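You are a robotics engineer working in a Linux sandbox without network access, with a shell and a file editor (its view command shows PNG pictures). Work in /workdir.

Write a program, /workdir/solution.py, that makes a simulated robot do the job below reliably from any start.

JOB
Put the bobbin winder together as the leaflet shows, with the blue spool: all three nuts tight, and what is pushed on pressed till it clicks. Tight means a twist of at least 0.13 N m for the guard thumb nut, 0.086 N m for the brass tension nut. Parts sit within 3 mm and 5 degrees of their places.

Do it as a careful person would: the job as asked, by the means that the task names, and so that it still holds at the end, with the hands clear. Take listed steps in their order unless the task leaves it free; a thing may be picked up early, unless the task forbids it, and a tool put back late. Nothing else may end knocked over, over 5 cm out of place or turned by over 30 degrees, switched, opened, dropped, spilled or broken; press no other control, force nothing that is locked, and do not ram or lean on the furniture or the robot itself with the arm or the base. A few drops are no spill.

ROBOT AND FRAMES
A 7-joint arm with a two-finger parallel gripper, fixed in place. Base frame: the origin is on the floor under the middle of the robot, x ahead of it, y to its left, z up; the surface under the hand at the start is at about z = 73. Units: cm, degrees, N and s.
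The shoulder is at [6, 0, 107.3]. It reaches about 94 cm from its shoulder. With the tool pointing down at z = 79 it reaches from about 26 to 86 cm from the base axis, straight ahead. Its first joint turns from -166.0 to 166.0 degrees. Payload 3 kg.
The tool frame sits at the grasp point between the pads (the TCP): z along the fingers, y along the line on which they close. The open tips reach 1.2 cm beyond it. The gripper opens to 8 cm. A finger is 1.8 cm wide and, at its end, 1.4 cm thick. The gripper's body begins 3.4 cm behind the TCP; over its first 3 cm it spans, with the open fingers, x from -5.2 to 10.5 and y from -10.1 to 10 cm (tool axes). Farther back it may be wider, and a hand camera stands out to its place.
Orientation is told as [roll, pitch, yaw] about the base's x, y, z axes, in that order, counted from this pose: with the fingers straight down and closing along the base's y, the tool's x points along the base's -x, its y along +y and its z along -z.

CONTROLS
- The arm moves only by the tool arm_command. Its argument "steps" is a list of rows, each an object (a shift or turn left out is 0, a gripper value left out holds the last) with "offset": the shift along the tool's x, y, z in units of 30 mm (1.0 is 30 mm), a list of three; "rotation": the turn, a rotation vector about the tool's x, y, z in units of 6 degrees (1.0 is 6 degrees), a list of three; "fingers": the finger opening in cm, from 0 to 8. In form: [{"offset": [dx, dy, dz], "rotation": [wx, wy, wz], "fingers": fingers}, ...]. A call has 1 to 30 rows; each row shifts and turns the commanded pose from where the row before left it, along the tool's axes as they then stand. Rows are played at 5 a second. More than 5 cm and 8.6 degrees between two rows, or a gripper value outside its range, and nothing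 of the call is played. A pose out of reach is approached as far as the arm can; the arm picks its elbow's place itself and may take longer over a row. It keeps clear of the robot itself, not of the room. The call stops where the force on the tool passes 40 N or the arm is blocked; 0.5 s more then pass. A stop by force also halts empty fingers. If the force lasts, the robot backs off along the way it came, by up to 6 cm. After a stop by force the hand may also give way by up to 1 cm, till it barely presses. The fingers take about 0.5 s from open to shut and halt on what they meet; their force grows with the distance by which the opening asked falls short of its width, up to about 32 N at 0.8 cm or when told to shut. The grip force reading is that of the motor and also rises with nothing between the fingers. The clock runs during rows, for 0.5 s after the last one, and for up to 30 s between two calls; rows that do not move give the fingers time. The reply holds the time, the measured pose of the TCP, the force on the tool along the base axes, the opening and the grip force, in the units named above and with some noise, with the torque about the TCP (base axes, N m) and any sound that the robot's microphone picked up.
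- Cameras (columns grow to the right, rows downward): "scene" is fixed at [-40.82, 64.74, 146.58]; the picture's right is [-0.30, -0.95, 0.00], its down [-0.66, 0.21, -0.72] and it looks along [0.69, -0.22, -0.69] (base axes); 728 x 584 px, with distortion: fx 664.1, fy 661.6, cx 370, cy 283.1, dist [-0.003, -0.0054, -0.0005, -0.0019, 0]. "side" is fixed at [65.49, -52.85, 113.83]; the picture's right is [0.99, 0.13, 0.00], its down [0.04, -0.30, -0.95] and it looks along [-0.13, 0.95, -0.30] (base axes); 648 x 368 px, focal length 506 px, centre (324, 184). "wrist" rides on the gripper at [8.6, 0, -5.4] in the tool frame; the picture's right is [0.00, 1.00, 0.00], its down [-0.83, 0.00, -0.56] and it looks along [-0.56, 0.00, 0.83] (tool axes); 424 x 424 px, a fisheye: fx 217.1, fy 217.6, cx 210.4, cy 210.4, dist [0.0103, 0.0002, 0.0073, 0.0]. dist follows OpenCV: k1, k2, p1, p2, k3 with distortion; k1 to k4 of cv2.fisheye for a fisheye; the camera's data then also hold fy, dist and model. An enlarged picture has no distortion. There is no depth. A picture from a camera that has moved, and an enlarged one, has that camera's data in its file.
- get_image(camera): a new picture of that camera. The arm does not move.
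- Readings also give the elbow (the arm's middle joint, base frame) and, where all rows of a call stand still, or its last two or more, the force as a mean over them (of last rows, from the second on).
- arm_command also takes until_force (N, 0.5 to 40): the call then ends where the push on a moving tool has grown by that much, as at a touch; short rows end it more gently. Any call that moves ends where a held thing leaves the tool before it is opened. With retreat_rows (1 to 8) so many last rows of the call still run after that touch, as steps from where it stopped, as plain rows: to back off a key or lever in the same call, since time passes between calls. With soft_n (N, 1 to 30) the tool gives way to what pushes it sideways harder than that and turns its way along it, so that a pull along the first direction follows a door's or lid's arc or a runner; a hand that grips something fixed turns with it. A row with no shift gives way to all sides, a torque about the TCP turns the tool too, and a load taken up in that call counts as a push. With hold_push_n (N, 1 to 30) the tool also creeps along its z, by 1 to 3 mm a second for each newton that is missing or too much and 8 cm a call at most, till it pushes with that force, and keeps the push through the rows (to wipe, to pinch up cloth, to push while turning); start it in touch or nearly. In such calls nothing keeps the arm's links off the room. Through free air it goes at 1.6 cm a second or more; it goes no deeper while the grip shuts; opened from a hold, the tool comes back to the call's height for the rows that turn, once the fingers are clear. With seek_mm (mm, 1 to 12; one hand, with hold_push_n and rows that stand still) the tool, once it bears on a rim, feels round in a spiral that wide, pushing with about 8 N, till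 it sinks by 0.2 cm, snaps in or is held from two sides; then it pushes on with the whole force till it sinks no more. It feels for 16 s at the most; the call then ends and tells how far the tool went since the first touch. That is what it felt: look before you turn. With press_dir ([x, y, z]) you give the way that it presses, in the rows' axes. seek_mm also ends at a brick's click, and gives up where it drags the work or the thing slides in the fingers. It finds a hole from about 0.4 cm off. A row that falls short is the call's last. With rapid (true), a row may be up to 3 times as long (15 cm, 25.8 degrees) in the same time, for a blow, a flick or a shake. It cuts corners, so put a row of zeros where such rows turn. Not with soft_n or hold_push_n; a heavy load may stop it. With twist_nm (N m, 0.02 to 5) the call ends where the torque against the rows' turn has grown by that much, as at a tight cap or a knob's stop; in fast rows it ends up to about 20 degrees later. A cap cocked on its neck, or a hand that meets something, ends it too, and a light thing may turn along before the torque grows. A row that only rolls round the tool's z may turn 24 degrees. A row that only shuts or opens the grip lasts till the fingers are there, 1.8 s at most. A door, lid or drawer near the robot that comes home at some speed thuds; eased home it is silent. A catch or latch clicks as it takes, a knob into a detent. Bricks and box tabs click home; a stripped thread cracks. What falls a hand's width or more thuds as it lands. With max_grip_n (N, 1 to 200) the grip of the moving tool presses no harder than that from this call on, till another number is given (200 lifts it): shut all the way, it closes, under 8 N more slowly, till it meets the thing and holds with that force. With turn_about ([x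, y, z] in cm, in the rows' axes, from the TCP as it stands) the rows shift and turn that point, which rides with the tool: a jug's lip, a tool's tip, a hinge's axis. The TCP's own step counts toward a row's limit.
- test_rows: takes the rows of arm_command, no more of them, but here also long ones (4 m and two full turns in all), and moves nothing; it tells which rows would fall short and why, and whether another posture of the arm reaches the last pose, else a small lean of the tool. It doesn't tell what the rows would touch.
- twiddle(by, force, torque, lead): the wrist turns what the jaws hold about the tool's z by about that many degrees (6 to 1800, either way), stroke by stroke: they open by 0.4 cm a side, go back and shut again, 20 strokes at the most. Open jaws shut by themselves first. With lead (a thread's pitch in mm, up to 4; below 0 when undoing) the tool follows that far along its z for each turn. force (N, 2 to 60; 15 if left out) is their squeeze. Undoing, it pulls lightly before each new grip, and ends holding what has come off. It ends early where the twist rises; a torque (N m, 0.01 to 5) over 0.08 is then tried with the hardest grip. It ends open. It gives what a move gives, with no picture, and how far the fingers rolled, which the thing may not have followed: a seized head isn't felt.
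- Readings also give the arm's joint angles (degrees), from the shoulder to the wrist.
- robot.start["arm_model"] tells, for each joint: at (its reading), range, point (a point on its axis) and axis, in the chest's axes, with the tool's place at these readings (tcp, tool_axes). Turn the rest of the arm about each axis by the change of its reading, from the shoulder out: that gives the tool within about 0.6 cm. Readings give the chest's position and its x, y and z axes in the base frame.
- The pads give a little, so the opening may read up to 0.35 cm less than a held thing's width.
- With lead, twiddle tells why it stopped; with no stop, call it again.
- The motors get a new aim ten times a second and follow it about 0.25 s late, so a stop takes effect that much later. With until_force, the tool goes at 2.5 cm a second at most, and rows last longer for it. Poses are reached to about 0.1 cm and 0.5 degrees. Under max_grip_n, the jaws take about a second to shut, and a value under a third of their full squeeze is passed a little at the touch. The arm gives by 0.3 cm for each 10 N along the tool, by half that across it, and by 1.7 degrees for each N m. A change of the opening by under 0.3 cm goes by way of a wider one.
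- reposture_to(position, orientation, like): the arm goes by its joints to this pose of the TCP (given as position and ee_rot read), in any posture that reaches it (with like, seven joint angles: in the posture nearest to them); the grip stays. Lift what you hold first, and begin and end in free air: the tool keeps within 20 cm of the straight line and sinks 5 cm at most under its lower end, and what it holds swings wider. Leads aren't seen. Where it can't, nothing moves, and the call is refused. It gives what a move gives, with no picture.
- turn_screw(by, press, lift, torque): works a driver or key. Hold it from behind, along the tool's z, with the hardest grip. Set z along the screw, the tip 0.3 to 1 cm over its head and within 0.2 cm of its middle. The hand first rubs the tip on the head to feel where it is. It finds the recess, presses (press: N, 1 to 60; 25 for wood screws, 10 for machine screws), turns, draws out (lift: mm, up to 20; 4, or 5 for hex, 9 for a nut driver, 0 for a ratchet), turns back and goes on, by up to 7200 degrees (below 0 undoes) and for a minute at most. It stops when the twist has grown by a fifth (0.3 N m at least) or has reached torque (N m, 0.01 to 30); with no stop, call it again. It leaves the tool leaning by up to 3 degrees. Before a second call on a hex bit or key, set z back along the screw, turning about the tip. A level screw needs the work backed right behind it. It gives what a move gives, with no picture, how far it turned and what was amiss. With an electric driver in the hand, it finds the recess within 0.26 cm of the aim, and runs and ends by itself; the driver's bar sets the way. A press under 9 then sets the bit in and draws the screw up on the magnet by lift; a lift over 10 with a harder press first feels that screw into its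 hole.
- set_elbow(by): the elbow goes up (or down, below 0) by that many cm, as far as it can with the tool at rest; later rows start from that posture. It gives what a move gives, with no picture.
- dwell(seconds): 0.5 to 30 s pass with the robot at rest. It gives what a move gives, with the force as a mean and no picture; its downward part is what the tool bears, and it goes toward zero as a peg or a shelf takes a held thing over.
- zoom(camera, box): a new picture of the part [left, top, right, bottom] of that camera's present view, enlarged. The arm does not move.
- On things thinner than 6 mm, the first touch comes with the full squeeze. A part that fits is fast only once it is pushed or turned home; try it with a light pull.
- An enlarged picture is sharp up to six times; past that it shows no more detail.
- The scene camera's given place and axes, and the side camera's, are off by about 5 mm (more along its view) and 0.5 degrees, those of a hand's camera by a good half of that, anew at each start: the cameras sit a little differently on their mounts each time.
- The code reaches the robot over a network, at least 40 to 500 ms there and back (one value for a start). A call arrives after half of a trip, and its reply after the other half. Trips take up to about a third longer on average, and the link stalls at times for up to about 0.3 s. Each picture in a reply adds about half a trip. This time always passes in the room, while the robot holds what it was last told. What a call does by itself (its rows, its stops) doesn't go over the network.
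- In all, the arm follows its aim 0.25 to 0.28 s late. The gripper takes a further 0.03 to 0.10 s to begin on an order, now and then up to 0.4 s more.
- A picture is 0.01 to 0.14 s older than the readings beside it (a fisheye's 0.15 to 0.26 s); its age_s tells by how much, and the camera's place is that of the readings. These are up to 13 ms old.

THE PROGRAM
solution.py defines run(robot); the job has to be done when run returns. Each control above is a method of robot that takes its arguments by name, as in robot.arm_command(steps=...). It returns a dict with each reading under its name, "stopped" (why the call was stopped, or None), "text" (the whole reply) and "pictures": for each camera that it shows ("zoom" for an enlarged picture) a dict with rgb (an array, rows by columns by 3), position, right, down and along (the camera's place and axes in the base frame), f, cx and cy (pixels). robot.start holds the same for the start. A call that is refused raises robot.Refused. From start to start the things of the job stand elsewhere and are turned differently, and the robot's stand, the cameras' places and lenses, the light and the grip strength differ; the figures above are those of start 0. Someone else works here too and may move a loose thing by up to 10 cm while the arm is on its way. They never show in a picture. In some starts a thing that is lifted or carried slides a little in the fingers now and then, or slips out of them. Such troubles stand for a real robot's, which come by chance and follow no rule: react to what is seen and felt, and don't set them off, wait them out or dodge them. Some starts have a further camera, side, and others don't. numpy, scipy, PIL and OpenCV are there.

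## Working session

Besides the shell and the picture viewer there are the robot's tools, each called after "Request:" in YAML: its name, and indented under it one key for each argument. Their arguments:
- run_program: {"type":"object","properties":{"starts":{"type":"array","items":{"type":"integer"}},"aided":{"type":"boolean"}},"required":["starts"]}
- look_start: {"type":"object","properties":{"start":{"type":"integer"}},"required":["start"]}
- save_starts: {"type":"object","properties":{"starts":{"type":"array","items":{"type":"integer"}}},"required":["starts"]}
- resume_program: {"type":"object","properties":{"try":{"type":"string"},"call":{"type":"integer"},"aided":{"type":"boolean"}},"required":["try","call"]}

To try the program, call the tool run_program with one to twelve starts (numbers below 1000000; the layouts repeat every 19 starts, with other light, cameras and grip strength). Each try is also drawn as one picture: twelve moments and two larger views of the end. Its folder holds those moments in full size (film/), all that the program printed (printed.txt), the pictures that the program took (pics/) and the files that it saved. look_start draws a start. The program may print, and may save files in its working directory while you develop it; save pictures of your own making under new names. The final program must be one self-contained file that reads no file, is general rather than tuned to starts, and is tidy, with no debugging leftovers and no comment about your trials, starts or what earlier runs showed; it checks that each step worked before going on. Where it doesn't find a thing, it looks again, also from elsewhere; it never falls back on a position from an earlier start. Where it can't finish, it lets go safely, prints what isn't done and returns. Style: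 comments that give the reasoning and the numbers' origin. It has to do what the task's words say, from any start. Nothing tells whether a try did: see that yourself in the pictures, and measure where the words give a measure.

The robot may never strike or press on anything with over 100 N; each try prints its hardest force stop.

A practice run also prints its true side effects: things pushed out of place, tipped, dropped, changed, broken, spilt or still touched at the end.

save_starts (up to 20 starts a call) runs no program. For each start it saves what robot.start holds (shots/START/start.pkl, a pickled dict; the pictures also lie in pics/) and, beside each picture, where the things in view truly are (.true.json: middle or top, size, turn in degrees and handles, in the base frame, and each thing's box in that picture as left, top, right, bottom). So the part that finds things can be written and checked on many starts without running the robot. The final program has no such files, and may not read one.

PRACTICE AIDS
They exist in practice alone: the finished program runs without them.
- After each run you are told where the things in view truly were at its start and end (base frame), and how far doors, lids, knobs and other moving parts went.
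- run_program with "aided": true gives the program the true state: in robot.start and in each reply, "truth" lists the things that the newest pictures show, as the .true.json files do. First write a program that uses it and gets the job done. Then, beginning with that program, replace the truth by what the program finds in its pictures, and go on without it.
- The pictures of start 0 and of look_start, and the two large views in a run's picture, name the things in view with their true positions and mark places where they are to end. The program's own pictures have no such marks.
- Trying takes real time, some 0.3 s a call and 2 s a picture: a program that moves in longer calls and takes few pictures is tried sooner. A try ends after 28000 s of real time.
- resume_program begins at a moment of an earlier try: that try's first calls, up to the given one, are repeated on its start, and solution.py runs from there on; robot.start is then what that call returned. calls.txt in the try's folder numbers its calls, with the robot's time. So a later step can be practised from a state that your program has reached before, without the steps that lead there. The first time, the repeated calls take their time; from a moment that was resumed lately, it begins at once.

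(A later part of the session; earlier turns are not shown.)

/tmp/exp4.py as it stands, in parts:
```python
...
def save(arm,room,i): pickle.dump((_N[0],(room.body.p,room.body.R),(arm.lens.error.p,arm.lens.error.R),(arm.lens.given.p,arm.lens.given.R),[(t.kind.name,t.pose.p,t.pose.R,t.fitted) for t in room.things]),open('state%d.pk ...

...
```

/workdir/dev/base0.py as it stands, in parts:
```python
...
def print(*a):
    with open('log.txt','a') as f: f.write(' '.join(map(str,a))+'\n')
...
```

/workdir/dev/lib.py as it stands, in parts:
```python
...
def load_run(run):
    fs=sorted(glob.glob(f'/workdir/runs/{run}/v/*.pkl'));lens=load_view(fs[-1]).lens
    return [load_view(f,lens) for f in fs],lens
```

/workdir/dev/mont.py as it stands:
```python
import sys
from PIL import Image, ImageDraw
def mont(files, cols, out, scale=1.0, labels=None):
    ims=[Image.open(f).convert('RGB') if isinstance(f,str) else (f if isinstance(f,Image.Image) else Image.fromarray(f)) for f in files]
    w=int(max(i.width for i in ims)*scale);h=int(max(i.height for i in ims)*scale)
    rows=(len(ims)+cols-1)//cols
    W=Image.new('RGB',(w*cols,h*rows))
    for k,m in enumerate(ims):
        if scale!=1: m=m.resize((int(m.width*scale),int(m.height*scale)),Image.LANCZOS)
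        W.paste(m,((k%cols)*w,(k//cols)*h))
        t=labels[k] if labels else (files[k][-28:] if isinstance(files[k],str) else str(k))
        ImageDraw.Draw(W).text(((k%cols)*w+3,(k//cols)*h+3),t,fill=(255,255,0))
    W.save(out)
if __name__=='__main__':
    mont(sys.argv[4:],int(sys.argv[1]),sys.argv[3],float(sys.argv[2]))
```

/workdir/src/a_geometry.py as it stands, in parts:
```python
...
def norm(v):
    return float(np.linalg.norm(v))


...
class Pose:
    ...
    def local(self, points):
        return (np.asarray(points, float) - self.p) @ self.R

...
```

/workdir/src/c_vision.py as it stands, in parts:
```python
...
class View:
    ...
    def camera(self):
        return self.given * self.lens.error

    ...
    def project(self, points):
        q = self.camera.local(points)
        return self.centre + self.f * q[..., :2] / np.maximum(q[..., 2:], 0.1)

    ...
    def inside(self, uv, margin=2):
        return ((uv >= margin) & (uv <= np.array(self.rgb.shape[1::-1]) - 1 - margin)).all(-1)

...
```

Request:
run_program:
  starts: [0,1,2,3,4,5,6,7,8,9]

```text
start 0: the program ran to its end; ended at 33 s after 25 calls; force stops 0; side effects: none; picture: runs/013_start0/film.png
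truly, at the start (base frame, cm): bobbin winder body middle [46.3, 46.0, 77.1], turned -31.0 degrees; drive wheel middle [83.7, 14.5, 74.9], turned -79.0 degrees; wheel guard middle [76.4, 40.1, 74.7], turned -144.0 degrees; tension disc middle [24.0, 56.0, 74.8], turned -49.0 degrees; tension disc middle [20.1, 60.5, 74.8], turned -49.0 degrees; tension spring middle [3.2, 78.7, 73.7], turned -179.0 degrees; felt pad middle [24.6, 69.8, 74.8], turned -49.0 degrees; tall blue spool middle [32.1, 54.5, 74.7], turned -138.0 degrees; motor pulley middle [50.7, 21.1, 73.6], turned 162.0 degrees; guard thumb nut middle [62.2, 37.4, 74.4], turned -87.0 degrees; guard thumb nut middle [62.8, 18.8, 74.4], turned -62.0 degrees; empty bobbin middle [76.0, 20.4, 74.3], turned 70.0 degrees; speed knob middle [48.4, 25.3, 73.9], turned -116.0 degrees; thread guide post middle [58.0, 13.6, 75.4], turned 7.0 degrees; brass tension nut middle [11.3, 63.1, 74.0], turned -176.0 degrees; spool pin middle [30.5, 63.0, 78.6], turned -49.0 degrees
truly, at the end (base frame, cm): bobbin winder body middle [46.3, 46.0, 77.1], turned -31.0 degrees; drive wheel middle [83.7, 14.5, 74.9], turned -79.0 degrees; wheel guard middle [76.4, 40.1, 74.7], turned -144.0 degrees; tension disc middle [24.0, 56.0, 74.8], turned -49.0 degrees; tension disc middle [20.1, 60.5, 74.8], turned -49.0 degrees; tension spring middle [3.2, 78.7, 73.7], turned -179.0 degrees; felt pad middle [24.6, 69.8, 74.8], turned -49.0 degrees; tall blue spool middle [32.1, 54.5, 74.7], turned -138.0 degrees; motor pulley middle [50.7, 21.1, 73.6], turned 162.0 degrees; guard thumb nut middle [62.2, 37.4, 74.4], turned -87.0 degrees; guard thumb nut middle [62.8, 18.8, 74.4], turned -62.0 degrees; empty bobbin middle [76.0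, 20.4, 74.3], turned 70.0 degrees; speed knob middle [48.4, 25.3, 73.9], turned -116.0 degrees; thread guide post middle [58.0, 13.6, 75.4], turned 7.0 degrees; brass tension nut middle [11.3, 63.1, 74.0], turned -176.0 degrees; spool pin middle [30.5, 63.0, 78.6], turned -49.0 degrees

start 1: the program ran to its end; ended at 34 s after 25 calls; force stops 0; side effects: none; picture: runs/013_start1/film.png
truly, at the start (base frame, cm): bobbin winder body middle [31.5, 45.8, 77.1], turned 54.0 degrees; drive wheel middle [56.1, 33.7, 75.7], turned -57.0 degrees; wheel guard middle [71.8, 28.7, 74.5], turned 42.0 degrees; tension disc middle [3.9, 55.4, 74.8], turned -46.0 degrees; tension disc middle [-0.3, 59.7, 74.8], turned -46.0 degrees; tension spring middle [14.6, 46.7, 73.7], turned -113.0 degrees; felt pad middle [3.7, 69.2, 74.8], turned -46.0 degrees; tall blue spool middle [19.2, 59.3, 74.6], turned 47.0 degrees; motor pulley middle [34.6, 24.3, 74.4], turned 128.0 degrees; guard thumb nut middle [63.0, 45.5, 73.6], turned -62.0 degrees; guard thumb nut middle [61.9, 29.0, 74.4], turned 166.0 degrees; empty bobbin middle [48.7, 5.1, 74.0], turned 95.0 degrees; speed knob middle [44.9, 39.2, 73.9], turned -64.0 degrees; thread guide post middle [32.4, 26.7, 75.4], turned 134.0 degrees; brass tension nut middle [21.7, 54.6, 73.6], turned -104.0 degrees; spool pin middle [10.0, 62.7, 78.6], turned -46.0 degrees
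truly, at the end (base frame, cm): bobbin winder body middle [31.5, 45.8, 77.1], turned 54.0 degrees; drive wheel middle [56.1, 33.7, 75.7], turned -57.0 degrees; wheel guard middle [71.8, 28.7, 74.5], turned 42.0 degrees; tension disc middle [3.9, 55.4, 74.8], turned -46.0 degrees; tension disc middle [-0.3, 59.7, 74.8], turned -46.0 degrees; tension spring middle [14.6, 46.7, 73.7], turned -113.0 degrees; felt pad middle [3.7, 69.2, 74.8], turned -46.0 degrees; tall blue spool middle [19.2, 59.3, 74.6], turned 47.0 degrees; motor pulley middle [34.6, 24.3, 74.4], turned 128.0 degrees; guard thumb nut middle [63.0, 45.5, 73.6], turned -62.0 degrees; guard thumb nut middle [61.9, 29.0, 74.4], turned 166.0 degrees; empty bobbin middle [48.7, 5.1, 74.0], turned 95.0 degrees; speed knob middle [44.9, 39.2, 73.9], turned -64.0 degrees; thread guide post middle [32.4, 26.7, 75.4], turned 134.0 degrees; brass tension nut middle [21.7, 54.6, 73.6], turned -104.0 degrees; spool pin middle [10.0, 62.7, 78.6], turned -46.0 degrees

start 2: the program ran to its end; ended at 27 s after 25 calls; force stops 0; side effects: none; picture: runs/013_start2/film.png
truly, at the start (base frame, cm): bobbin winder body middle [37.0, 32.8, 77.1], turned -130.0 degrees; drive wheel middle [68.7, 30.2, 75.4], turned -53.0 degrees; wheel guard middle [57.0, 25.0, 74.7], turned 13.0 degrees; tension disc middle [14.4, 46.2, 74.8], turned -45.0 degrees; tension disc middle [10.1, 50.4, 74.8], turned -45.0 degrees; tension spring middle [25.0, 40.6, 73.7], turned 123.0 degrees; felt pad middle [14.0, 60.0, 74.8], turned -45.0 degrees; tall blue spool middle [9.4, 81.8, 75.6], turned 129.0 degrees; motor pulley middle [56.9, 1.4, 74.4], turned 173.0 degrees; guard thumb nut middle [79.7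, 28.4, 73.6], turned 173.0 degrees; guard thumb nut middle [43.6, 55.1, 73.6], turned -69.0 degrees; empty bobbin middle [59.8, 39.6, 73.5], turned 76.0 degrees; speed knob middle [52.3, 6.2, 74.7], turned 143.0 degrees; thread guide post middle [69.7, 21.4, 74.4], turned -30.0 degrees; brass tension nut middle [30.3, 62.2, 74.4], turned 70.0 degrees; spool pin middle [20.4, 53.6, 78.6], turned -45.0 degrees
truly, at the end (base frame, cm): bobbin winder body middle [37.0, 32.8, 77.1], turned -130.0 degrees; drive wheel middle [68.7, 30.2, 75.4], turned -53.0 degrees; wheel guard middle [57.0, 25.0, 74.7], turned 13.0 degrees; tension disc middle [14.4, 46.2, 74.8], turned -45.0 degrees; tension disc middle [10.1, 50.4, 74.8], turned -45.0 degrees; tension spring middle [25.0, 40.6, 73.7], turned 123.0 degrees; felt pad middle [14.0, 60.0, 74.8], turned -45.0 degrees; tall blue spool middle [9.4, 81.8, 75.6], turned 129.0 degrees; motor pulley middle [56.9, 1.4, 74.4], turned 173.0 degrees; guard thumb nut middle [79.7, 28.4, 73.6], turned 173.0 degrees; guard thumb nut middle [43.6, 55.1, 73.6], turned -69.0 degrees; empty bobbin middle [59.8, 39.6, 73.5], turned 76.0 degrees; speed knob middle [52.3, 6.2, 74.7], turned 143.0 degrees; thread guide post middle [69.7, 21.4, 74.4], turned -30.0 degrees; brass tension nut middle [30.3, 62.2, 74.4], turned 70.0 degrees; spool pin middle [20.4, 53.6, 78.6], turned -45.0 degrees

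start 3: the program ran to its end; ended at 22 s after 25 calls; force stops 0; side effects: none; picture: runs/013_start3/film.png
truly, at the start (base frame, cm): bobbin winder body middle [31.7, 49.7, 77.1], turned -134.0 degrees; drive wheel middle [63.5, 13.4, 75.7], turned -104.0 degrees; wheel guard middle [78.7, 35.3, 74.5], turned -118.0 degrees; tension disc middle [17.9, 56.8, 74.8], turned -45.0 degrees; tension disc middle [13.6, 61.0, 74.8], turned -45.0 degrees; tension spring middle [35.4, 71.4, 74.5], turned -76.0 degrees; felt pad middle [17.5, 70.6, 74.8], turned -45.0 degrees; tall blue spool middle [4.0, 84.1, 75.6], turned -53.0 degrees; motor pulley middle [51.6, 47.7, 73.6], turned -1.0 degrees; guard thumb nut middle [54.9, 43.7, 73.6], turned 138.0 degrees; guard thumb nut middle [54.6, 28.0, 74.4], turned -69.0 degrees; empty bobbin middle [37.5, 31.5, 73.5], turned 164.0 degrees; speed knob middle [51.3, 13.8, 73.9], turned -77.0 degrees; thread guide post middle [45.0, 33.8, 75.4], turned -146.0 degrees; brass tension nut middle [7.0, 65.8, 74.4], turned -122.0 degrees; spool pin middle [23.9, 64.2, 78.6], turned -45.0 degrees
truly, at the end (base frame, cm): bobbin winder body middle [31.7, 49.7, 77.1], turned -134.0 degrees; drive wheel middle [63.5, 13.4, 75.7], turned -104.0 degrees; wheel guard middle [78.7, 35.3, 74.5], turned -118.0 degrees; tension disc middle [17.9, 56.8, 74.8], turned -45.0 degrees; tension disc middle [13.6, 61.0, 74.8], turned -45.0 degrees; tension spring middle [35.4, 71.4, 74.5], turned -76.0 degrees; felt pad middle [17.5, 70.6, 74.8], turned -45.0 degrees; tall blue spool middle [4.0, 84.1, 75.6], turned -53.0 degrees; motor pulley middle [51.6, 47.7, 73.6], turned -1.0 degrees; guard thumb nut middle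 [54.9, 43.7, 73.6], turned 138.0 degrees; guard thumb nut middle [54.6, 28.0, 74.4], turned -69.0 degrees; empty bobbin middle [37.5, 31.5, 73.5], turned 164.0 degrees; speed knob middle [51.3, 13.8, 73.9], turned -77.0 degrees; thread guide post middle [45.0, 33.8, 75.4], turned -146.0 degrees; brass tension nut middle [7.0, 65.8, 74.4], turned -122.0 degrees; spool pin middle [23.9, 64.2, 78.6], turned -45.0 degrees

start 4: the program ran to its end; ended at 23 s after 25 calls; force stops 0; side effects: none; picture: runs/013_start4/film.png
truly, at the start (base frame, cm): bobbin winder body middle [48.7, 40.1, 77.1], turned -54.0 degrees; drive wheel middle [92.1, 23.7, 75.7], turned 24.0 degrees; wheel guard middle [73.3, 37.5, 74.7], turned -25.0 degrees; tension disc middle [30.1, 54.9, 74.8], turned -36.0 degrees; tension disc middle [25.2, 58.4, 74.8], turned -36.0 degrees; tension spring middle [49.9, 63.8, 73.7], turned 52.0 degrees; felt pad middle [27.6, 68.4, 74.8], turned -36.0 degrees; tall blue spool middle [11.9, 65.1, 76.4], turned -103.0 degrees; motor pulley middle [68.3, 19.3, 74.4], turned 26.0 degrees; guard thumb nut middle [77.8, 19.8, 74.4], turned -72.0 degrees; guard thumb nut middle [63.3, 57.7, 73.6], turned -127.0 degrees; empty bobbin middle [85.2, 31.9, 74.0], turned 131.0 degrees; speed knob middle [79.1, 12.9, 74.7], turned 59.0 degrees; thread guide post middle [76.0, 15.9, 74.4], turned -87.0 degrees; brass tension nut middle [40.9, 55.4, 73.6], turned 18.0 degrees; spool pin middle [34.9, 63.1, 78.6], turned -36.0 degrees
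truly, at the end (base frame, cm): bobbin winder body middle [48.7, 40.1, 77.1], turned -54.0 degrees; drive wheel middle [92.1, 23.7, 75.7], turned 24.0 degrees; wheel guard middle [73.3, 37.5, 74.7], turned -25.0 degrees; tension disc middle [30.1, 54.9, 74.8], turned -36.0 degrees; tension disc middle [25.2, 58.4, 74.8], turned -36.0 degrees; tension spring middle [49.9, 63.8, 73.7], turned 52.0 degrees; felt pad middle [27.6, 68.4, 74.8], turned -36.0 degrees; tall blue spool middle [11.9, 65.1, 76.4], turned -103.0 degrees; motor pulley middle [68.3, 19.3, 74.4], turned 26.0 degrees; guard thumb nut middle [77.8, 19.8, 74.4], turned -72.0 degrees; guard thumb nut middle [63.3, 57.7, 73.6], turned -127.0 degrees; empty bobbin middle [85.2, 31.9, 74.0], turned 131.0 degrees; speed knob middle [79.1, 12.9, 74.7], turned 59.0 degrees; thread guide post middle [76.0, 15.9, 74.4], turned -87.0 degrees; brass tension nut middle [40.9, 55.4, 73.6], turned 18.0 degrees; spool pin middle [34.9, 63.1, 78.6], turned -36.0 degrees

start 5: the program ran to its end; ended at 25 s after 25 calls; force stops 0; side effects: none; picture: runs/013_start5/film.png
truly, at the start (base frame, cm): bobbin winder body middle [53.6, 30.2, 77.1], turned -89.0 degrees; drive wheel middle [41.5, 19.5, 74.9], turned 22.0 degrees; wheel guard middle [61.7, 9.1, 74.7], turned 22.0 degrees; tension disc middle [40.9, 53.8, 74.8], turned -94.0 degrees; tension disc middle [41.3, 59.8, 74.8], turned -94.0 degrees; tension spring middle [66.3, 62.5, 74.5], turned -16.0 degrees; felt pad middle [51.1, 63.1, 74.8], turned -94.0 degrees; tall blue spool middle [65.9, 55.6, 76.4], turned -141.0 degrees; motor pulley middle [51.9, -11.5, 74.4], turned -176.0 degrees; guard thumb nut middle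 [62.5, -14.9, 73.6], turned -175.0 degrees; guard thumb nut middle [57.8, -1.9, 74.4], turned -58.0 degrees; empty bobbin middle [39.2, 34.6, 73.5], turned -35.0 degrees; speed knob middle [74.2, -8.0, 73.9], turned -131.0 degrees; thread guide post middle [62.8, -4.2, 74.4], turned -117.0 degrees; brass tension nut middle [59.5, 62.5, 74.4], turned 135.0 degrees; spool pin middle [50.4, 54.1, 78.6], turned -94.0 degrees
truly, at the end (base frame, cm): bobbin winder body middle [53.6, 30.2, 77.1], turned -89.0 degrees; drive wheel middle [41.5, 19.5, 74.9], turned 22.0 degrees; wheel guard middle [61.7, 9.1, 74.7], turned 22.0 degrees; tension disc middle [40.9, 53.8, 74.8], turned -94.0 degrees; tension disc middle [41.3, 59.8, 74.8], turned -94.0 degrees; tension spring middle [66.3, 62.5, 74.5], turned -16.0 degrees; felt pad middle [51.1, 63.1, 74.8], turned -94.0 degrees; tall blue spool middle [65.9, 55.6, 76.4], turned -141.0 degrees; motor pulley middle [51.9, -11.5, 74.4], turned -176.0 degrees; guard thumb nut middle [62.5, -14.9, 73.6], turned -175.0 degrees; guard thumb nut middle [57.8, -1.9, 74.4], turned -58.0 degrees; empty bobbin middle [39.2, 34.6, 73.5], turned -35.0 degrees; speed knob middle [74.2, -8.0, 73.9], turned -131.0 degrees; thread guide post middle [62.8, -4.2, 74.4], turned -117.0 degrees; brass tension nut middle [59.5, 62.5, 74.4], turned 135.0 degrees; spool pin middle [50.4, 54.1, 78.6], turned -94.0 degrees

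start 6: the program ran to its end; ended at 23 s after 25 calls; force stops 0; side effects: none; picture: runs/013_start6/film.png
truly, at the start (base frame, cm): bobbin winder body middle [52.5, 44.1, 77.1], turned -48.0 degrees; drive wheel middle [47.7, 28.2, 74.9], turned -170.0 degrees; wheel guard middle [83.7, 30.0, 74.5], turned 73.0 degrees; tension disc middle [28.5, 46.2, 74.8], turned -45.0 degrees; tension disc middle [24.3, 50.4, 74.8], turned -45.0 degrees; tension spring middle [35.4, 62.2, 74.5], turned 49.0 degrees; felt pad middle [28.1, 60.0, 74.8], turned -45.0 degrees; tall blue spool middle [33.1, 48.6, 76.4], turned 55.0 degrees; motor pulley middle [58.8, 25.1, 73.6], turned 75.0 degrees; guard thumb nut middle [59.1, 13.1, 74.4], turned 178.0 degrees; guard thumb nut middle [67.3, 44.6, 73.6], turned 24.0 degrees; empty bobbin middle [60.5, 17.9, 74.3], turned -125.0 degrees; speed knob middle [87.3, 9.5, 74.7], turned -141.0 degrees; thread guide post middle [75.2, 9.2, 74.4], turned -176.0 degrees; brass tension nut middle [18.3, 47.3, 73.6], turned -157.0 degrees; spool pin middle [34.5, 53.6, 78.6], turned -45.0 degrees
truly, at the end (base frame, cm): bobbin winder body middle [52.5, 44.1, 77.1], turned -48.0 degrees; drive wheel middle [47.7, 28.2, 74.9], turned -170.0 degrees; wheel guard middle [83.7, 30.0, 74.5], turned 73.0 degrees; tension disc middle [28.5, 46.2, 74.8], turned -45.0 degrees; tension disc middle [24.3, 50.4, 74.8], turned -45.0 degrees; tension spring middle [35.4, 62.2, 74.5], turned 49.0 degrees; felt pad middle [28.1, 60.0, 74.8], turned -45.0 degrees; tall blue spool middle [33.1, 48.6, 76.4], turned 55.0 degrees; motor pulley middle [58.8, 25.1, 73.6], turned 75.0 degrees; guard thumb nut middle [59.1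, 13.1, 74.4], turned 178.0 degrees; guard thumb nut middle [67.3, 44.6, 73.6], turned 24.0 degrees; empty bobbin middle [60.5, 17.9, 74.3], turned -125.0 degrees; speed knob middle [87.3, 9.5, 74.7], turned -141.0 degrees; thread guide post middle [75.2, 9.2, 74.4], turned -176.0 degrees; brass tension nut middle [18.3, 47.3, 73.6], turned -157.0 degrees; spool pin middle [34.5, 53.6, 78.6], turned -45.0 degrees

start 7: the program ran to its end; ended at 25 s after 25 calls; force stops 0; side effects: none; picture: runs/013_start7/film.png
truly, at the start (base frame, cm): bobbin winder body middle [38.2, 39.5, 77.1], turned 32.0 degrees; drive wheel middle [68.6, 29.3, 75.7], turned -156.0 degrees; wheel guard middle [78.3, 9.9, 73.9], turned 43.0 degrees; tension disc middle [14.7, 52.3, 74.8], turned -45.0 degrees; tension disc middle [10.4, 56.6, 74.8], turned -45.0 degrees; tension spring middle [37.1, 81.2, 73.7], turned 1.0 degrees; felt pad middle [14.3, 66.1, 74.8], turned -45.0 degrees; tall blue spool middle [35.8, 72.5, 74.7], turned 138.0 degrees; motor pulley middle [58.9, 20.6, 74.4], turned 159.0 degrees; guard thumb nut middle [56.4, 30.0, 74.4], turned 131.0 degrees; guard thumb nut middle [63.4, -1.3, 73.6], turned 74.0 degrees; empty bobbin middle [61.4, 33.2, 74.3], turned -29.0 degrees; speed knob middle [75.1, 23.9, 74.7], turned -112.0 degrees; thread guide post middle [55.8, 37.1, 74.4], turned -89.0 degrees; brass tension nut middle [17.5, 69.7, 74.4], turned 40.0 degrees; spool pin middle [20.7, 59.8, 78.6], turned -45.0 degrees
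truly, at the end (base frame, cm): bobbin winder body middle [38.2, 39.5, 77.1], turned 32.0 degrees; drive wheel middle [68.6, 29.3, 75.7], turned -156.0 degrees; wheel guard middle [78.3, 9.9, 73.9], turned 43.0 degrees; tension disc middle [14.7, 52.3, 74.8], turned -45.0 degrees; tension disc middle [10.4, 56.6, 74.8], turned -45.0 degrees; tension spring middle [37.1, 81.2, 73.7], turned 1.0 degrees; felt pad middle [14.3, 66.1, 74.8], turned -45.0 degrees; tall blue spool middle [35.8, 72.5, 74.7], turned 138.0 degrees; motor pulley middle [58.9, 20.6, 74.4], turned 159.0 degrees; guard thumb nut middle [56.4, 30.0, 74.4], turned 131.0 degrees; guard thumb nut middle [63.4, -1.3, 73.6], turned 74.0 degrees; empty bobbin middle [61.4, 33.2, 74.3], turned -29.0 degrees; speed knob middle [75.1, 23.9, 74.7], turned -112.0 degrees; thread guide post middle [55.8, 37.1, 74.4], turned -89.0 degrees; brass tension nut middle [17.5, 69.7, 74.4], turned 40.0 degrees; spool pin middle [20.7, 59.8, 78.6], turned -45.0 degrees

start 8: the program ran to its end; ended at 25 s after 25 calls; force stops 0; side effects: none; picture: runs/013_start8/film.png
truly, at the start (base frame, cm): bobbin winder body middle [43.0, 42.2, 77.1], turned -136.0 degrees; drive wheel middle [47.8, 24.6, 75.7], turned 62.0 degrees; wheel guard middle [84.0, 25.7, 73.9], turned 64.0 degrees; tension disc middle [14.6, 53.5, 74.8], turned -45.0 degrees; tension disc middle [10.3, 57.7, 74.8], turned -45.0 degrees; tension spring middle [22.9, 36.7, 73.7], turned -53.0 degrees; felt pad middle [14.1, 67.3, 74.8], turned -45.0 degrees; tall blue spool middle [33.1, 67.8, 76.4], turned 20.0 degrees; motor pulley middle [21.2, 46.9, 73.6], turned 45.0 degrees; guard thumb nut middle [24.0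, 43.9, 73.6], turned -100.0 degrees; guard thumb nut middle [33.9, 56.2, 73.6], turned -117.0 degrees; empty bobbin middle [73.3, 43.0, 73.5], turned 81.0 degrees; speed knob middle [69.2, 16.4, 74.7], turned 65.0 degrees; thread guide post middle [55.0, 31.3, 74.4], turned -174.0 degrees; brass tension nut middle [-2.4, 68.8, 74.4], turned -9.0 degrees; spool pin middle [20.5, 61.0, 78.6], turned -45.0 degrees
truly, at the end (base frame, cm): bobbin winder body middle [43.0, 42.2, 77.1], turned -136.0 degrees; drive wheel middle [47.8, 24.6, 75.7], turned 62.0 degrees; wheel guard middle [84.0, 25.7, 73.9], turned 64.0 degrees; tension disc middle [14.6, 53.5, 74.8], turned -45.0 degrees; tension disc middle [10.3, 57.7, 74.8], turned -45.0 degrees; tension spring middle [22.9, 36.7, 73.7], turned -53.0 degrees; felt pad middle [14.1, 67.3, 74.8], turned -45.0 degrees; tall blue spool middle [33.1, 67.8, 76.4], turned 20.0 degrees; motor pulley middle [21.2, 46.9, 73.6], turned 45.0 degrees; guard thumb nut middle [24.0, 43.9, 73.6], turned -100.0 degrees; guard thumb nut middle [33.9, 56.2, 73.6], turned -117.0 degrees; empty bobbin middle [73.3, 43.0, 73.5], turned 81.0 degrees; speed knob middle [69.2, 16.4, 74.7], turned 65.0 degrees; thread guide post middle [55.0, 31.3, 74.4], turned -174.0 degrees; brass tension nut middle [-2.4, 68.8, 74.4], turned -9.0 degrees; spool pin middle [20.5, 61.0, 78.6], turned -45.0 degrees

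start 9: the program ran to its end; ended at 29 s after 25 calls; force stops 0; side effects: none; picture: runs/013_start9/film.png
truly, at the start (base frame, cm): bobbin winder body middle [49.7, 44.2, 77.1], turned 49.0 degrees; drive wheel middle [85.1, 16.8, 75.7], turned -161.0 degrees; wheel guard middle [75.7, 7.6, 74.7], turned -99.0 degrees; tension disc middle [28.5, 53.2, 74.8], turned -45.0 degrees; tension disc middle [24.3, 57.5, 74.8], turned -45.0 degrees; tension spring middle [20.2, 67.0, 74.5], turned 95.0 degrees; felt pad middle [28.1, 67.0, 74.8], turned -45.0 degrees; tall blue spool middle [25.7, 74.7, 76.4], turned -112.0 degrees; motor pulley middle [72.7, 38.2, 74.4], turned -108.0 degrees; guard thumb nut middle [70.0, 28.6, 74.4], turned 97.0 degrees; guard thumb nut middle [66.4, 19.7, 74.4], turned 168.0 degrees; empty bobbin middle [51.5, 29.0, 73.5], turned -69.0 degrees; speed knob middle [63.3, 37.9, 73.9], turned 4.0 degrees; thread guide post middle [86.4, 29.0, 74.4], turned -44.0 degrees; brass tension nut middle [11.1, 78.5, 73.6], turned -44.0 degrees; spool pin middle [34.5, 60.7, 78.6], turned -45.0 degrees
truly, at the end (base frame, cm): bobbin winder body middle [49.7, 44.2, 77.1], turned 49.0 degrees; drive wheel middle [85.1, 16.8, 75.7], turned -161.0 degrees; wheel guard middle [75.7, 7.6, 74.7], turned -99.0 degrees; tension disc middle [28.5, 53.2, 74.8], turned -45.0 degrees; tension disc middle [24.3, 57.5, 74.8], turned -45.0 degrees; tension spring middle [20.2, 67.0, 74.5], turned 95.0 degrees; felt pad middle [28.1, 67.0, 74.8], turned -45.0 degrees; tall blue spool middle [25.7, 74.7, 76.4], turned -112.0 degrees; motor pulley middle [72.7, 38.2, 74.4], turned -108.0 degrees; guard thumb nut middle [70.0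, 28.6, 74.4], turned 97.0 degrees; guard thumb nut middle [66.4, 19.7, 74.4], turned 168.0 degrees; empty bobbin middle [51.5, 29.0, 73.5], turned -69.0 degrees; speed knob middle [63.3, 37.9, 73.9], turned 4.0 degrees; thread guide post middle [86.4, 29.0, 74.4], turned -44.0 degrees; brass tension nut middle [11.1, 78.5, 73.6], turned -44.0 degrees; spool pin middle [34.5, 60.7, 78.6], turned -45.0 degrees
```

Request:
run_program:
  starts: [10,11,12,13,14,15,16,17,18]

```text
start 10: the program ran to its end; ended at 32 s after 25 calls; force stops 0; side effects: none; picture: runs/014_start10/film.png
truly, at the start (base frame, cm): bobbin winder body middle [44.2, 35.2, 77.1], turned -139.0 degrees; drive wheel middle [59.2, 15.0, 75.7], turned -102.0 degrees; wheel guard middle [83.8, 17.0, 74.4], turned -97.0 degrees; tension disc middle [19.9, 47.9, 74.8], turned -42.0 degrees; tension disc middle [15.5, 51.9, 74.8], turned -42.0 degrees; tension spring middle [30.4, 40.0, 73.7], turned -138.0 degrees; felt pad middle [19.0, 61.7, 74.8], turned -42.0 degrees; tall blue spool middle [2.9, 81.1, 75.6], turned -20.0 degrees; motor pulley middle [71.5, 12.7, 74.4], turned 96.0 degrees; guard thumb nut middle [29.0, 44.6, 73.6], turned 95.0 degrees; guard thumb nut middle [71.6, 29.6, 74.4], turned 32.0 degrees; empty bobbin middle [48.9, 24.3, 74.3], turned 114.0 degrees; speed knob middle [78.8, 2.9, 73.9], turned 156.0 degrees; thread guide post middle [66.3, 6.3, 74.4], turned -11.0 degrees; brass tension nut middle [30.8, 63.2, 74.4], turned -38.0 degrees; spool pin middle [25.6, 55.6, 78.6], turned -42.0 degrees
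truly, at the end (base frame, cm): bobbin winder body middle [44.2, 35.2, 77.1], turned -139.0 degrees; drive wheel middle [59.2, 15.0, 75.7], turned -102.0 degrees; wheel guard middle [83.8, 17.0, 74.4], turned -97.0 degrees; tension disc middle [19.9, 47.9, 74.8], turned -42.0 degrees; tension disc middle [15.5, 51.9, 74.8], turned -42.0 degrees; tension spring middle [30.4, 40.0, 73.7], turned -138.0 degrees; felt pad middle [19.0, 61.7, 74.8], turned -42.0 degrees; tall blue spool middle [2.9, 81.1, 75.6], turned -20.0 degrees; motor pulley middle [71.5, 12.7, 74.4], turned 96.0 degrees; guard thumb nut middle [29.0, 44.6, 73.6], turned 95.0 degrees; guard thumb nut middle [71.6, 29.6, 74.4], turned 32.0 degrees; empty bobbin middle [48.9, 24.3, 74.3], turned 114.0 degrees; speed knob middle [78.8, 2.9, 73.9], turned 156.0 degrees; thread guide post middle [66.3, 6.3, 74.4], turned -11.0 degrees; brass tension nut middle [30.8, 63.2, 74.4], turned -38.0 degrees; spool pin middle [25.6, 55.6, 78.6], turned -42.0 degrees

start 11: the program ran to its end; ended at 29 s after 25 calls; force stops 0; side effects: none; picture: runs/014_start11/film.png
truly, at the start (base frame, cm): bobbin winder body middle [60.1, 44.0, 77.1], turned 121.0 degrees; drive wheel middle [59.7, 18.1, 74.9], turned 13.0 degrees; wheel guard middle [89.2, 26.0, 74.7], turned 81.0 degrees; tension disc middle [35.6, 46.2, 74.8], turned -45.0 degrees; tension disc middle [31.3, 50.4, 74.8], turned -45.0 degrees; tension spring middle [24.5, 48.9, 73.7], turned -46.0 degrees; felt pad middle [35.2, 60.0, 74.8], turned -45.0 degrees; tall blue spool middle [41.0, 36.0, 75.6], turned 23.0 degrees; motor pulley middle [44.7, 31.7, 73.6], turned 93.0 degrees; guard thumb nut middle [74.7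, 34.6, 73.6], turned 108.0 degrees; guard thumb nut middle [53.0, 24.8, 73.6], turned 53.0 degrees; empty bobbin middle [93.8, -0.6, 73.5], turned 91.0 degrees; speed knob middle [74.2, 15.4, 74.7], turned 103.0 degrees; thread guide post middle [90.5, 13.2, 74.4], turned 30.0 degrees; brass tension nut middle [23.0, 63.9, 74.4], turned 120.0 degrees; spool pin middle [41.6, 53.6, 78.6], turned -45.0 degrees
truly, at the end (base frame, cm): bobbin winder body middle [60.1, 44.0, 77.1], turned 121.0 degrees; drive wheel middle [59.7, 18.1, 74.9], turned 13.0 degrees; wheel guard middle [89.2, 26.0, 74.7], turned 81.0 degrees; tension disc middle [35.6, 46.2, 74.8], turned -45.0 degrees; tension disc middle [31.3, 50.4, 74.8], turned -45.0 degrees; tension spring middle [24.5, 48.9, 73.7], turned -46.0 degrees; felt pad middle [35.2, 60.0, 74.8], turned -45.0 degrees; tall blue spool middle [41.0, 36.0, 75.6], turned 23.0 degrees; motor pulley middle [44.7, 31.7, 73.6], turned 93.0 degrees; guard thumb nut middle [74.7, 34.6, 73.6], turned 108.0 degrees; guard thumb nut middle [53.0, 24.8, 73.6], turned 53.0 degrees; empty bobbin middle [93.8, -0.6, 73.5], turned 91.0 degrees; speed knob middle [74.2, 15.4, 74.7], turned 103.0 degrees; thread guide post middle [90.5, 13.2, 74.4], turned 30.0 degrees; brass tension nut middle [23.0, 63.9, 74.4], turned 120.0 degrees; spool pin middle [41.6, 53.6, 78.6], turned -45.0 degrees

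start 12: the program ran to its end; ended at 28 s after 25 calls; force stops 0; side effects: none; picture: runs/014_start12/film.png
truly, at the start (base frame, cm): bobbin winder body middle [38.1, 40.2, 77.1], turned 158.0 degrees; drive wheel middle [71.0, 3.3, 74.9], turned -47.0 degrees; wheel guard middle [46.3, 11.1, 74.7], turned -14.0 degrees; tension disc middle [14.4, 46.2, 74.8], turned -45.0 degrees; tension disc middle [10.1, 50.4, 74.8], turned -45.0 degrees; tension spring middle [0.3, 54.9, 74.5], turned -50.0 degrees; felt pad middle [14.0, 60.0, 74.8], turned -45.0 degrees; tall blue spool middle [-7.3, 64.2, 75.6], turned -163.0 degrees; motor pulley middle [66.9, -1.4, 73.6], turned -14.0 degrees; guard thumb nut middle [83.0, 12.6, 73.6], turned -87.0 degrees; guard thumb nut middle [53.3, 24.5, 74.4], turned 99.0 degrees; empty bobbin middle [66.5, 10.5, 74.3], turned -99.0 degrees; speed knob middle [70.4, 21.6, 74.7], turned 18.0 degrees; thread guide post middle [65.2, 17.1, 74.4], turned -179.0 degrees; brass tension nut middle [0.6, 62.6, 74.4], turned 5.0 degrees; spool pin middle [20.4, 53.6, 78.6], turned -45.0 degrees
truly, at the end (base frame, cm): bobbin winder body middle [38.1, 40.2, 77.1], turned 158.0 degrees; drive wheel middle [71.0, 3.3, 74.9], turned -47.0 degrees; wheel guard middle [46.3, 11.1, 74.7], turned -14.0 degrees; tension disc middle [14.4, 46.2, 74.8], turned -45.0 degrees; tension disc middle [10.1, 50.4, 74.8], turned -45.0 degrees; tension spring middle [0.3, 54.9, 74.5], turned -50.0 degrees; felt pad middle [14.0, 60.0, 74.8], turned -45.0 degrees; tall blue spool middle [-7.3, 64.2, 75.6], turned -163.0 degrees; motor pulley middle [66.9, -1.4, 73.6], turned -14.0 degrees; guard thumb nut middle [83.0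, 12.6, 73.6], turned -87.0 degrees; guard thumb nut middle [53.3, 24.5, 74.4], turned 99.0 degrees; empty bobbin middle [66.5, 10.5, 74.3], turned -99.0 degrees; speed knob middle [70.4, 21.6, 74.7], turned 18.0 degrees; thread guide post middle [65.2, 17.1, 74.4], turned -179.0 degrees; brass tension nut middle [0.6, 62.6, 74.4], turned 5.0 degrees; spool pin middle [20.4, 53.6, 78.6], turned -45.0 degrees

start 13: the program ran to its end; ended at 26 s after 25 calls; force stops 0; side effects: none; picture: runs/014_start13/film.png
truly, at the start (base frame, cm): bobbin winder body middle [39.2, 50.1, 77.1], turned -34.0 degrees; drive wheel middle [64.4, 15.4, 75.7], turned -72.0 degrees; wheel guard middle [52.3, 29.7, 74.7], turned -146.0 degrees; tension disc middle [14.4, 53.2, 74.8], turned -45.0 degrees; tension disc middle [10.1, 57.5, 74.8], turned -45.0 degrees; tension spring middle [35.0, 76.3, 73.7], turned 85.0 degrees; felt pad middle [14.0, 67.0, 74.8], turned -45.0 degrees; tall blue spool middle [1.6, 70.3, 76.4], turned 15.0 degrees; motor pulley middle [58.8, 23.3, 74.4], turned -121.0 degrees; guard thumb nut middle [78.5, 33.7, 73.6], turned 27.0 degrees; guard thumb nut middle [22.3, 46.2, 73.6], turned -88.0 degrees; empty bobbin middle [29.8, 34.1, 73.5], turned -61.0 degrees; speed knob middle [57.1, 9.8, 74.7], turned 121.0 degrees; thread guide post middle [54.0, 15.5, 74.4], turned -109.0 degrees; brass tension nut middle [-2.4, 74.6, 73.6], turned 2.0 degrees; spool pin middle [20.4, 60.7, 78.6], turned -45.0 degrees
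truly, at the end (base frame, cm): bobbin winder body middle [39.2, 50.1, 77.1], turned -34.0 degrees; drive wheel middle [64.4, 15.4, 75.7], turned -72.0 degrees; wheel guard middle [52.3, 29.7, 74.7], turned -146.0 degrees; tension disc middle [14.4, 53.2, 74.8], turned -45.0 degrees; tension disc middle [10.1, 57.5, 74.8], turned -45.0 degrees; tension spring middle [35.0, 76.3, 73.7], turned 85.0 degrees; felt pad middle [14.0, 67.0, 74.8], turned -45.0 degrees; tall blue spool middle [1.6, 70.3, 76.4], turned 15.0 degrees; motor pulley middle [58.8, 23.3, 74.4], turned -121.0 degrees; guard thumb nut middle [78.5, 33.7, 73.6], turned 27.0 degrees; guard thumb nut middle [22.3, 46.2, 73.6], turned -88.0 degrees; empty bobbin middle [29.8, 34.1, 73.5], turned -61.0 degrees; speed knob middle [57.1, 9.8, 74.7], turned 121.0 degrees; thread guide post middle [54.0, 15.5, 74.4], turned -109.0 degrees; brass tension nut middle [-2.4, 74.6, 73.6], turned 2.0 degrees; spool pin middle [20.4, 60.7, 78.6], turned -45.0 degrees

start 14: the program ran to its end; ended at 26 s after 25 calls; force stops 0; side effects: none; picture: runs/014_start14/film.png
truly, at the start (base frame, cm): bobbin winder body middle [58.4, 36.0, 77.1], turned -41.0 degrees; drive wheel middle [67.9, 5.1, 75.7], turned -29.0 degrees; wheel guard middle [53.5, 13.5, 74.4], turned 79.0 degrees; tension disc middle [31.0, 35.6, 74.8], turned -44.0 degrees; tension disc middle [26.7, 39.8, 74.8], turned -44.0 degrees; tension spring middle [39.7, 48.9, 74.5], turned 51.0 degrees; felt pad middle [30.4, 49.4, 74.8], turned -44.0 degrees; tall blue spool middle [26.0, 58.4, 76.4], turned 74.0 degrees; motor pulley middle [83.0, 31.8, 73.6], turned 166.0 degrees; guard thumb nut middle [43.3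, 22.2, 73.6], turned -102.0 degrees; guard thumb nut middle [89.4, 14.6, 74.0], turned -70.0 degrees; empty bobbin middle [72.8, 20.0, 74.3], turned 120.0 degrees; speed knob middle [80.4, -12.5, 73.9], turned 31.0 degrees; thread guide post middle [85.6, -1.1, 75.4], turned -52.0 degrees; brass tension nut middle [47.1, 52.4, 74.4], turned -164.0 degrees; spool pin middle [36.9, 43.1, 78.6], turned -44.0 degrees
truly, at the end (base frame, cm): bobbin winder body middle [58.4, 36.0, 77.1], turned -41.0 degrees; drive wheel middle [67.9, 5.1, 75.7], turned -29.0 degrees; wheel guard middle [53.5, 13.5, 74.4], turned 79.0 degrees; tension disc middle [31.0, 35.6, 74.8], turned -44.0 degrees; tension disc middle [26.7, 39.8, 74.8], turned -44.0 degrees; tension spring middle [39.7, 48.9, 74.5], turned 51.0 degrees; felt pad middle [30.4, 49.4, 74.8], turned -44.0 degrees; tall blue spool middle [26.0, 58.4, 76.4], turned 74.0 degrees; motor pulley middle [83.0, 31.8, 73.6], turned 166.0 degrees; guard thumb nut middle [43.3, 22.2, 73.6], turned -102.0 degrees; guard thumb nut middle [89.4, 14.6, 74.0], turned -70.0 degrees; empty bobbin middle [72.8, 20.0, 74.3], turned 120.0 degrees; speed knob middle [80.4, -12.5, 73.9], turned 31.0 degrees; thread guide post middle [85.6, -1.1, 75.4], turned -52.0 degrees; brass tension nut middle [47.1, 52.4, 74.4], turned -164.0 degrees; spool pin middle [36.9, 43.1, 78.6], turned -44.0 degrees

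start 15: the program ran to its end; ended at 26 s after 25 calls; force stops 0; side effects: none; picture: runs/014_start15/film.png
truly, at the start (base frame, cm): bobbin winder body middle [44.5, 57.0, 77.1], turned -52.0 degrees; drive wheel middle [73.6, 10.7, 74.9], turned 131.0 degrees; wheel guard middle [73.6, 36.1, 74.7], turned 31.0 degrees; tension disc middle [16.3, 57.5, 74.8], turned -49.0 degrees; tension disc middle [12.4, 62.0, 74.8], turned -49.0 degrees; tension spring middle [31.0, 51.4, 73.7], turned -138.0 degrees; felt pad middle [17.0, 71.2, 74.8], turned -49.0 degrees; tall blue spool middle [0.4, 70.7, 76.4], turned 103.0 degrees; motor pulley middle [37.3, 31.9, 73.6], turned 8.0 degrees; guard thumb nut middle [59.7, 24.2, 74.4], turned -150.0 degrees; guard thumb nut middle [38.6, 43.7, 73.6], turned 142.0 degrees; empty bobbin middle [64.7, 44.2, 74.0], turned -86.0 degrees; speed knob middle [66.7, 12.8, 74.4], turned -78.0 degrees; thread guide post middle [80.3, 28.3, 75.4], turned -134.0 degrees; brass tension nut middle [26.7, 82.7, 74.4], turned -171.0 degrees; spool pin middle [22.9, 64.4, 78.6], turned -49.0 degrees
truly, at the end (base frame, cm): bobbin winder body middle [44.5, 57.0, 77.1], turned -52.0 degrees; drive wheel middle [73.6, 10.7, 74.9], turned 131.0 degrees; wheel guard middle [73.6, 36.1, 74.7], turned 31.0 degrees; tension disc middle [16.3, 57.5, 74.8], turned -49.0 degrees; tension disc middle [12.4, 62.0, 74.8], turned -49.0 degrees; tension spring middle [31.0, 51.4, 73.7], turned -138.0 degrees; felt pad middle [17.0, 71.2, 74.8], turned -49.0 degrees; tall blue spool middle [0.4, 70.7, 76.4], turned 103.0 degrees; motor pulley middle [37.3, 31.9, 73.6], turned 8.0 degrees; guard thumb nut middle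 [59.7, 24.2, 74.4], turned -150.0 degrees; guard thumb nut middle [38.6, 43.7, 73.6], turned 142.0 degrees; empty bobbin middle [64.7, 44.2, 74.0], turned -86.0 degrees; speed knob middle [66.7, 12.8, 74.4], turned -78.0 degrees; thread guide post middle [80.3, 28.3, 75.4], turned -134.0 degrees; brass tension nut middle [26.7, 82.7, 74.4], turned -171.0 degrees; spool pin middle [22.9, 64.4, 78.6], turned -49.0 degrees

start 16: the program ran to its end; ended at 29 s after 25 calls; force stops 0; side effects: none; picture: runs/014_start16/film.png
truly, at the start (base frame, cm): bobbin winder body middle [32.4, 46.9, 77.1], turned -54.0 degrees; drive wheel middle [61.3, 15.2, 75.7], turned -165.0 degrees; wheel guard middle [56.4, 30.7, 74.7], turned 26.0 degrees; tension disc middle [5.4, 52.2, 74.8], turned -46.0 degrees; tension disc middle [1.2, 56.5, 74.8], turned -46.0 degrees; tension spring middle [10.6, 54.2, 74.5], turned 149.0 degrees; felt pad middle [5.2, 66.0, 74.8], turned -46.0 degrees; tall blue spool middle [12.7, 47.0, 75.6], turned 102.0 degrees; motor pulley middle [20.2, 36.1, 73.6], turned 142.0 degrees; guard thumb nut middle [77.3, 23.2, 73.6], turned 143.0 degrees; guard thumb nut middle [47.2, 3.5, 73.6], turned -106.0 degrees; empty bobbin middle [27.9, 31.9, 73.5], turned 28.0 degrees; speed knob middle [41.4, 20.7, 74.7], turned -49.0 degrees; thread guide post middle [47.2, 17.7, 74.4], turned 111.0 degrees; brass tension nut middle [16.2, 43.0, 73.6], turned 42.0 degrees; spool pin middle [11.5, 59.6, 78.6], turned -46.0 degrees
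truly, at the end (base frame, cm): bobbin winder body middle [32.4, 46.9, 77.1], turned -54.0 degrees; drive wheel middle [61.3, 15.2, 75.7], turned -165.0 degrees; wheel guard middle [56.4, 30.7, 74.7], turned 26.0 degrees; tension disc middle [5.4, 52.2, 74.8], turned -46.0 degrees; tension disc middle [1.2, 56.5, 74.8], turned -46.0 degrees; tension spring middle [10.6, 54.2, 74.5], turned 149.0 degrees; felt pad middle [5.2, 66.0, 74.8], turned -46.0 degrees; tall blue spool middle [12.7, 47.0, 75.6], turned 102.0 degrees; motor pulley middle [20.2, 36.1, 73.6], turned 142.0 degrees; guard thumb nut middle [47.2, 3.5, 73.6], turned -106.0 degrees; empty bobbin middle [27.9, 31.9, 73.5], turned 28.0 degrees; speed knob middle [41.4, 20.7, 74.7], turned -49.0 degrees; thread guide post middle [47.2, 17.7, 74.4], turned 111.0 degrees; brass tension nut middle [16.2, 43.0, 73.6], turned 42.0 degrees; spool pin middle [11.5, 59.6, 78.6], turned -46.0 degrees; spool cap middle [23.2, 76.2, 73.8], turned 23.0 degrees

start 17: the program ran to its end; ended at 24 s after 25 calls; force stops 0; side effects: none; picture: runs/014_start17/film.png
truly, at the start (base frame, cm): bobbin winder body middle [52.4, 56.2, 77.1], turned -37.0 degrees; drive wheel middle [45.3, 40.3, 74.9], turned 173.0 degrees; wheel guard middle [83.0, 20.1, 74.7], turned -148.0 degrees; tension disc middle [25.0, 56.8, 74.8], turned -45.0 degrees; tension disc middle [20.7, 61.0, 74.8], turned -45.0 degrees; tension spring middle [23.3, 76.4, 74.5], turned -164.0 degrees; felt pad middle [24.6, 70.6, 74.8], turned -45.0 degrees; tall blue spool middle [14.8, 73.5, 76.4], turned 156.0 degrees; motor pulley middle [70.1, 33.2, 74.4], turned -34.0 degrees; guard thumb nut middle [79.1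, 7.2, 73.6], turned -97.0 degrees; guard thumb nut middle [82.1, 32.7, 74.4], turned -76.0 degrees; empty bobbin middle [64.7, 8.5, 73.5], turned 48.0 degrees; speed knob middle [47.6, 29.8, 73.9], turned 23.0 degrees; thread guide post middle [75.9, 23.1, 74.4], turned 110.0 degrees; brass tension nut middle [35.2, 51.5, 73.6], turned 5.0 degrees; spool pin middle [31.0, 64.2, 78.6], turned -45.0 degrees
truly, at the end (base frame, cm): bobbin winder body middle [52.4, 56.2, 77.1], turned -37.0 degrees; drive wheel middle [45.3, 40.3, 74.9], turned 173.0 degrees; wheel guard middle [83.0, 20.1, 74.7], turned -148.0 degrees; tension disc middle [25.0, 56.8, 74.8], turned -45.0 degrees; tension disc middle [20.7, 61.0, 74.8], turned -45.0 degrees; tension spring middle [23.3, 76.4, 74.5], turned -164.0 degrees; felt pad middle [24.6, 70.6, 74.8], turned -45.0 degrees; tall blue spool middle [14.8, 73.5, 76.4], turned 156.0 degrees; motor pulley middle [70.1, 33.2, 74.4], turned -34.0 degrees; guard thumb nut middle [79.1, 7.2, 73.6], turned -97.0 degrees; guard thumb nut middle [82.1, 32.7, 74.4], turned -76.0 degrees; empty bobbin middle [64.7, 8.5, 73.5], turned 48.0 degrees; speed knob middle [47.6, 29.8, 73.9], turned 23.0 degrees; thread guide post middle [75.9, 23.1, 74.4], turned 110.0 degrees; brass tension nut middle [35.2, 51.5, 73.6], turned 5.0 degrees; spool pin middle [31.0, 64.2, 78.6], turned -45.0 degrees

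start 18: the program ran to its end; ended at 31 s after 25 calls; force stops 0; side effects: none; picture: runs/014_start18/film.png
truly, at the start (base frame, cm): bobbin winder body middle [46.2, 44.7, 77.1], turned -44.0 degrees; drive wheel middle [65.7, 8.7, 75.7], turned 55.0 degrees; wheel guard middle [76.4, 22.0, 74.7], turned -143.0 degrees; tension disc middle [19.9, 47.0, 74.8], turned -44.0 degrees; tension disc middle [15.5, 51.1, 74.8], turned -44.0 degrees; tension spring middle [44.0, 26.5, 73.7], turned 149.0 degrees; felt pad middle [19.3, 60.7, 74.8], turned -44.0 degrees; tall blue spool middle [2.5, 59.8, 76.4], turned -132.0 degrees; motor pulley middle [72.1, 12.8, 74.4], turned -67.0 degrees; guard thumb nut middle [50.1, 56.4, 73.6], turned 92.0 degrees; guard thumb nut middle [71.7, 1.6, 73.8], turned -101.0 degrees; empty bobbin middle [41.3, 22.1, 73.5], turned -42.0 degrees; speed knob middle [79.0, 33.9, 73.9], turned -94.0 degrees; thread guide post middle [60.8, 12.3, 74.4], turned 169.0 degrees; brass tension nut middle [26.8, 74.7, 74.4], turned 135.0 degrees; spool pin middle [25.7, 54.5, 78.6], turned -44.0 degrees
truly, at the end (base frame, cm): bobbin winder body middle [46.2, 44.7, 77.1], turned -44.0 degrees; drive wheel middle [65.7, 8.7, 75.7], turned 55.0 degrees; wheel guard middle [76.4, 22.0, 74.7], turned -143.0 degrees; tension disc middle [19.9, 47.0, 74.8], turned -44.0 degrees; tension disc middle [15.5, 51.1, 74.8], turned -44.0 degrees; tension spring middle [44.0, 26.5, 73.7], turned 149.0 degrees; felt pad middle [19.3, 60.7, 74.8], turned -44.0 degrees; tall blue spool middle [2.5, 59.8, 76.4], turned -132.0 degrees; motor pulley middle [72.1, 12.8, 74.4], turned -67.0 degrees; guard thumb nut middle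 [50.1, 56.4, 73.6], turned 92.0 degrees; guard thumb nut middle [71.7, 1.6, 73.8], turned -101.0 degrees; empty bobbin middle [41.3, 22.1, 73.5], turned -42.0 degrees; speed knob middle [79.0, 33.9, 73.9], turned -94.0 degrees; thread guide post middle [60.8, 12.3, 74.4], turned 169.0 degrees; brass tension nut middle [26.8, 74.7, 74.4], turned 135.0 degrees; spool pin middle [25.7, 54.5, 78.6], turned -44.0 degrees
```

```bash
cd /workdir && cat > dev/data.py <<'EOF'
import json,glob,pickle,os
exec(open('/workdir/dev/lib.py').read())
def survey_dir(s): return f'{13 if s<10 else 14:03d}_start{s}'
def truth(s):
    out={}
    for f in sorted(glob.glob(f'/workdir/shots/{s}/pics/*.true.json')):
        d=json.load(open(f))
        for t in (d if isinstance(d,list) else d.get('things',d)):
            key=(t['name'],tuple(np.round(t.get('middle',t.get('top',[0,0,0])),0)))
            out[key]=t
    return list(out.values())
def ortho(views,z,x0,x1,y0,y1,k=8):
    xs,ys=np.meshgrid(np.arange(x0,x1,1/k),np.arange(y1,y0,-1/k))
    P=np.stack([xs,ys,np.full_like(xs,z)],-1)
    best=np.zeros(xs.shape);img=np.zeros(xs.shape+(3,),np.uint8)
    for v in views:
        uv=v.project(P).astype(np.float32);q=v.camera.local(P)
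        w=v.inside(uv)*(q[...,2]>1)/(1+np.linalg.norm(uv-np.array(v.rgb.shape[1::-1])/2,axis=-1)/100)
        im=cv2.remap(v.rgb,uv,None,cv2.INTER_LINEAR)
        m=w>best;img[m]=im[m];best[m]=w[m]
    return img
EOF
cat > /tmp/m1.py <<'EOF'
exec(open('/workdir/dev/data.py').read())
from PIL import Image
ims=[]
for s in map(int,sys.argv[1:]):
    vs,lens=load_run(survey_dir(s))
    print(s,[v.rgb.shape for v in vs[:2]],[round(v.f) for v in vs[:2]])
    ims.append(ortho(vs,73.4,-25,110,-35,105,6))
Image.fromarray(np.vstack([np.hstack(ims[i:i+2]) for i in range(0,len(ims),2)])).save('/tmp/o.png')
EOF
python3 /tmp/m1.py 0 4 5 11; ls shots/5/pics; python3 -c "
import json;d=json.load(open('/workdir/shots/5/pics/000_scene.true.json'));print(json.dumps(d)[:900])"
```

```text
0 [(424, 424, 3), (424, 424, 3)] [470, 466]
4 [(424, 424, 3), (424, 424, 3)] [462, 463]
5 [(424, 424, 3), (424, 424, 3)] [464, 463]
11 [(424, 424, 3), (424, 424, 3)] [467, 466]
000_scene.json
000_scene.png
000_scene.true.json
000_side.json
000_side.png
000_side.true.json
000_wrist.json
000_wrist.png
000_wrist.true.json
{"time_s": 0.0, "things": [{"name": "bobbin winder body", "centre": [53.6, 30.2, 77.1], "size": [25.0, 14.0, 8.2], "yaw": -89.0, "tilt": 0, "foot_top_z": [73.0, 81.2], "box": [320, 197, 422, 326]}, {"name": "drive wheel", "centre": [41.5, 19.5, 74.9], "size": [5.0, 5.0, 3.9], "yaw": 22.0, "tilt": 0, "foot_top_z": [73.0, 76.9], "box": [293, 308, 322, 336]}, {"name": "wheel guard", "centre": [61.7, 9.1, 74.7], "size": [12.6, 5.8, 1.9], "yaw": 22.0, "tilt": 0, "foot_top_z": [73.8, 75.7], "box": [397, 321, 482, 389]}, {"name": "tension disc", "centre": [40.9, 53.8, 74.8], "size": [2.6, 2.6, 0.4], "yaw": -94.0, "tilt": 0, "foot_top_z": [74.6, 75.0], "box": [278, 172, 291, 181]}, {"name": "tension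 disc", "centre": [41.3, 59.8, 74.8], "size": [2.6, 2.6, 0.4], "yaw": -94.0, "tilt": 0, "foot_top_z": [74.6, 75.0], "box": [278, 152, 291, 161]}, {"name": "tension spring", "centre": [66.3, 62.5, 74.5
```

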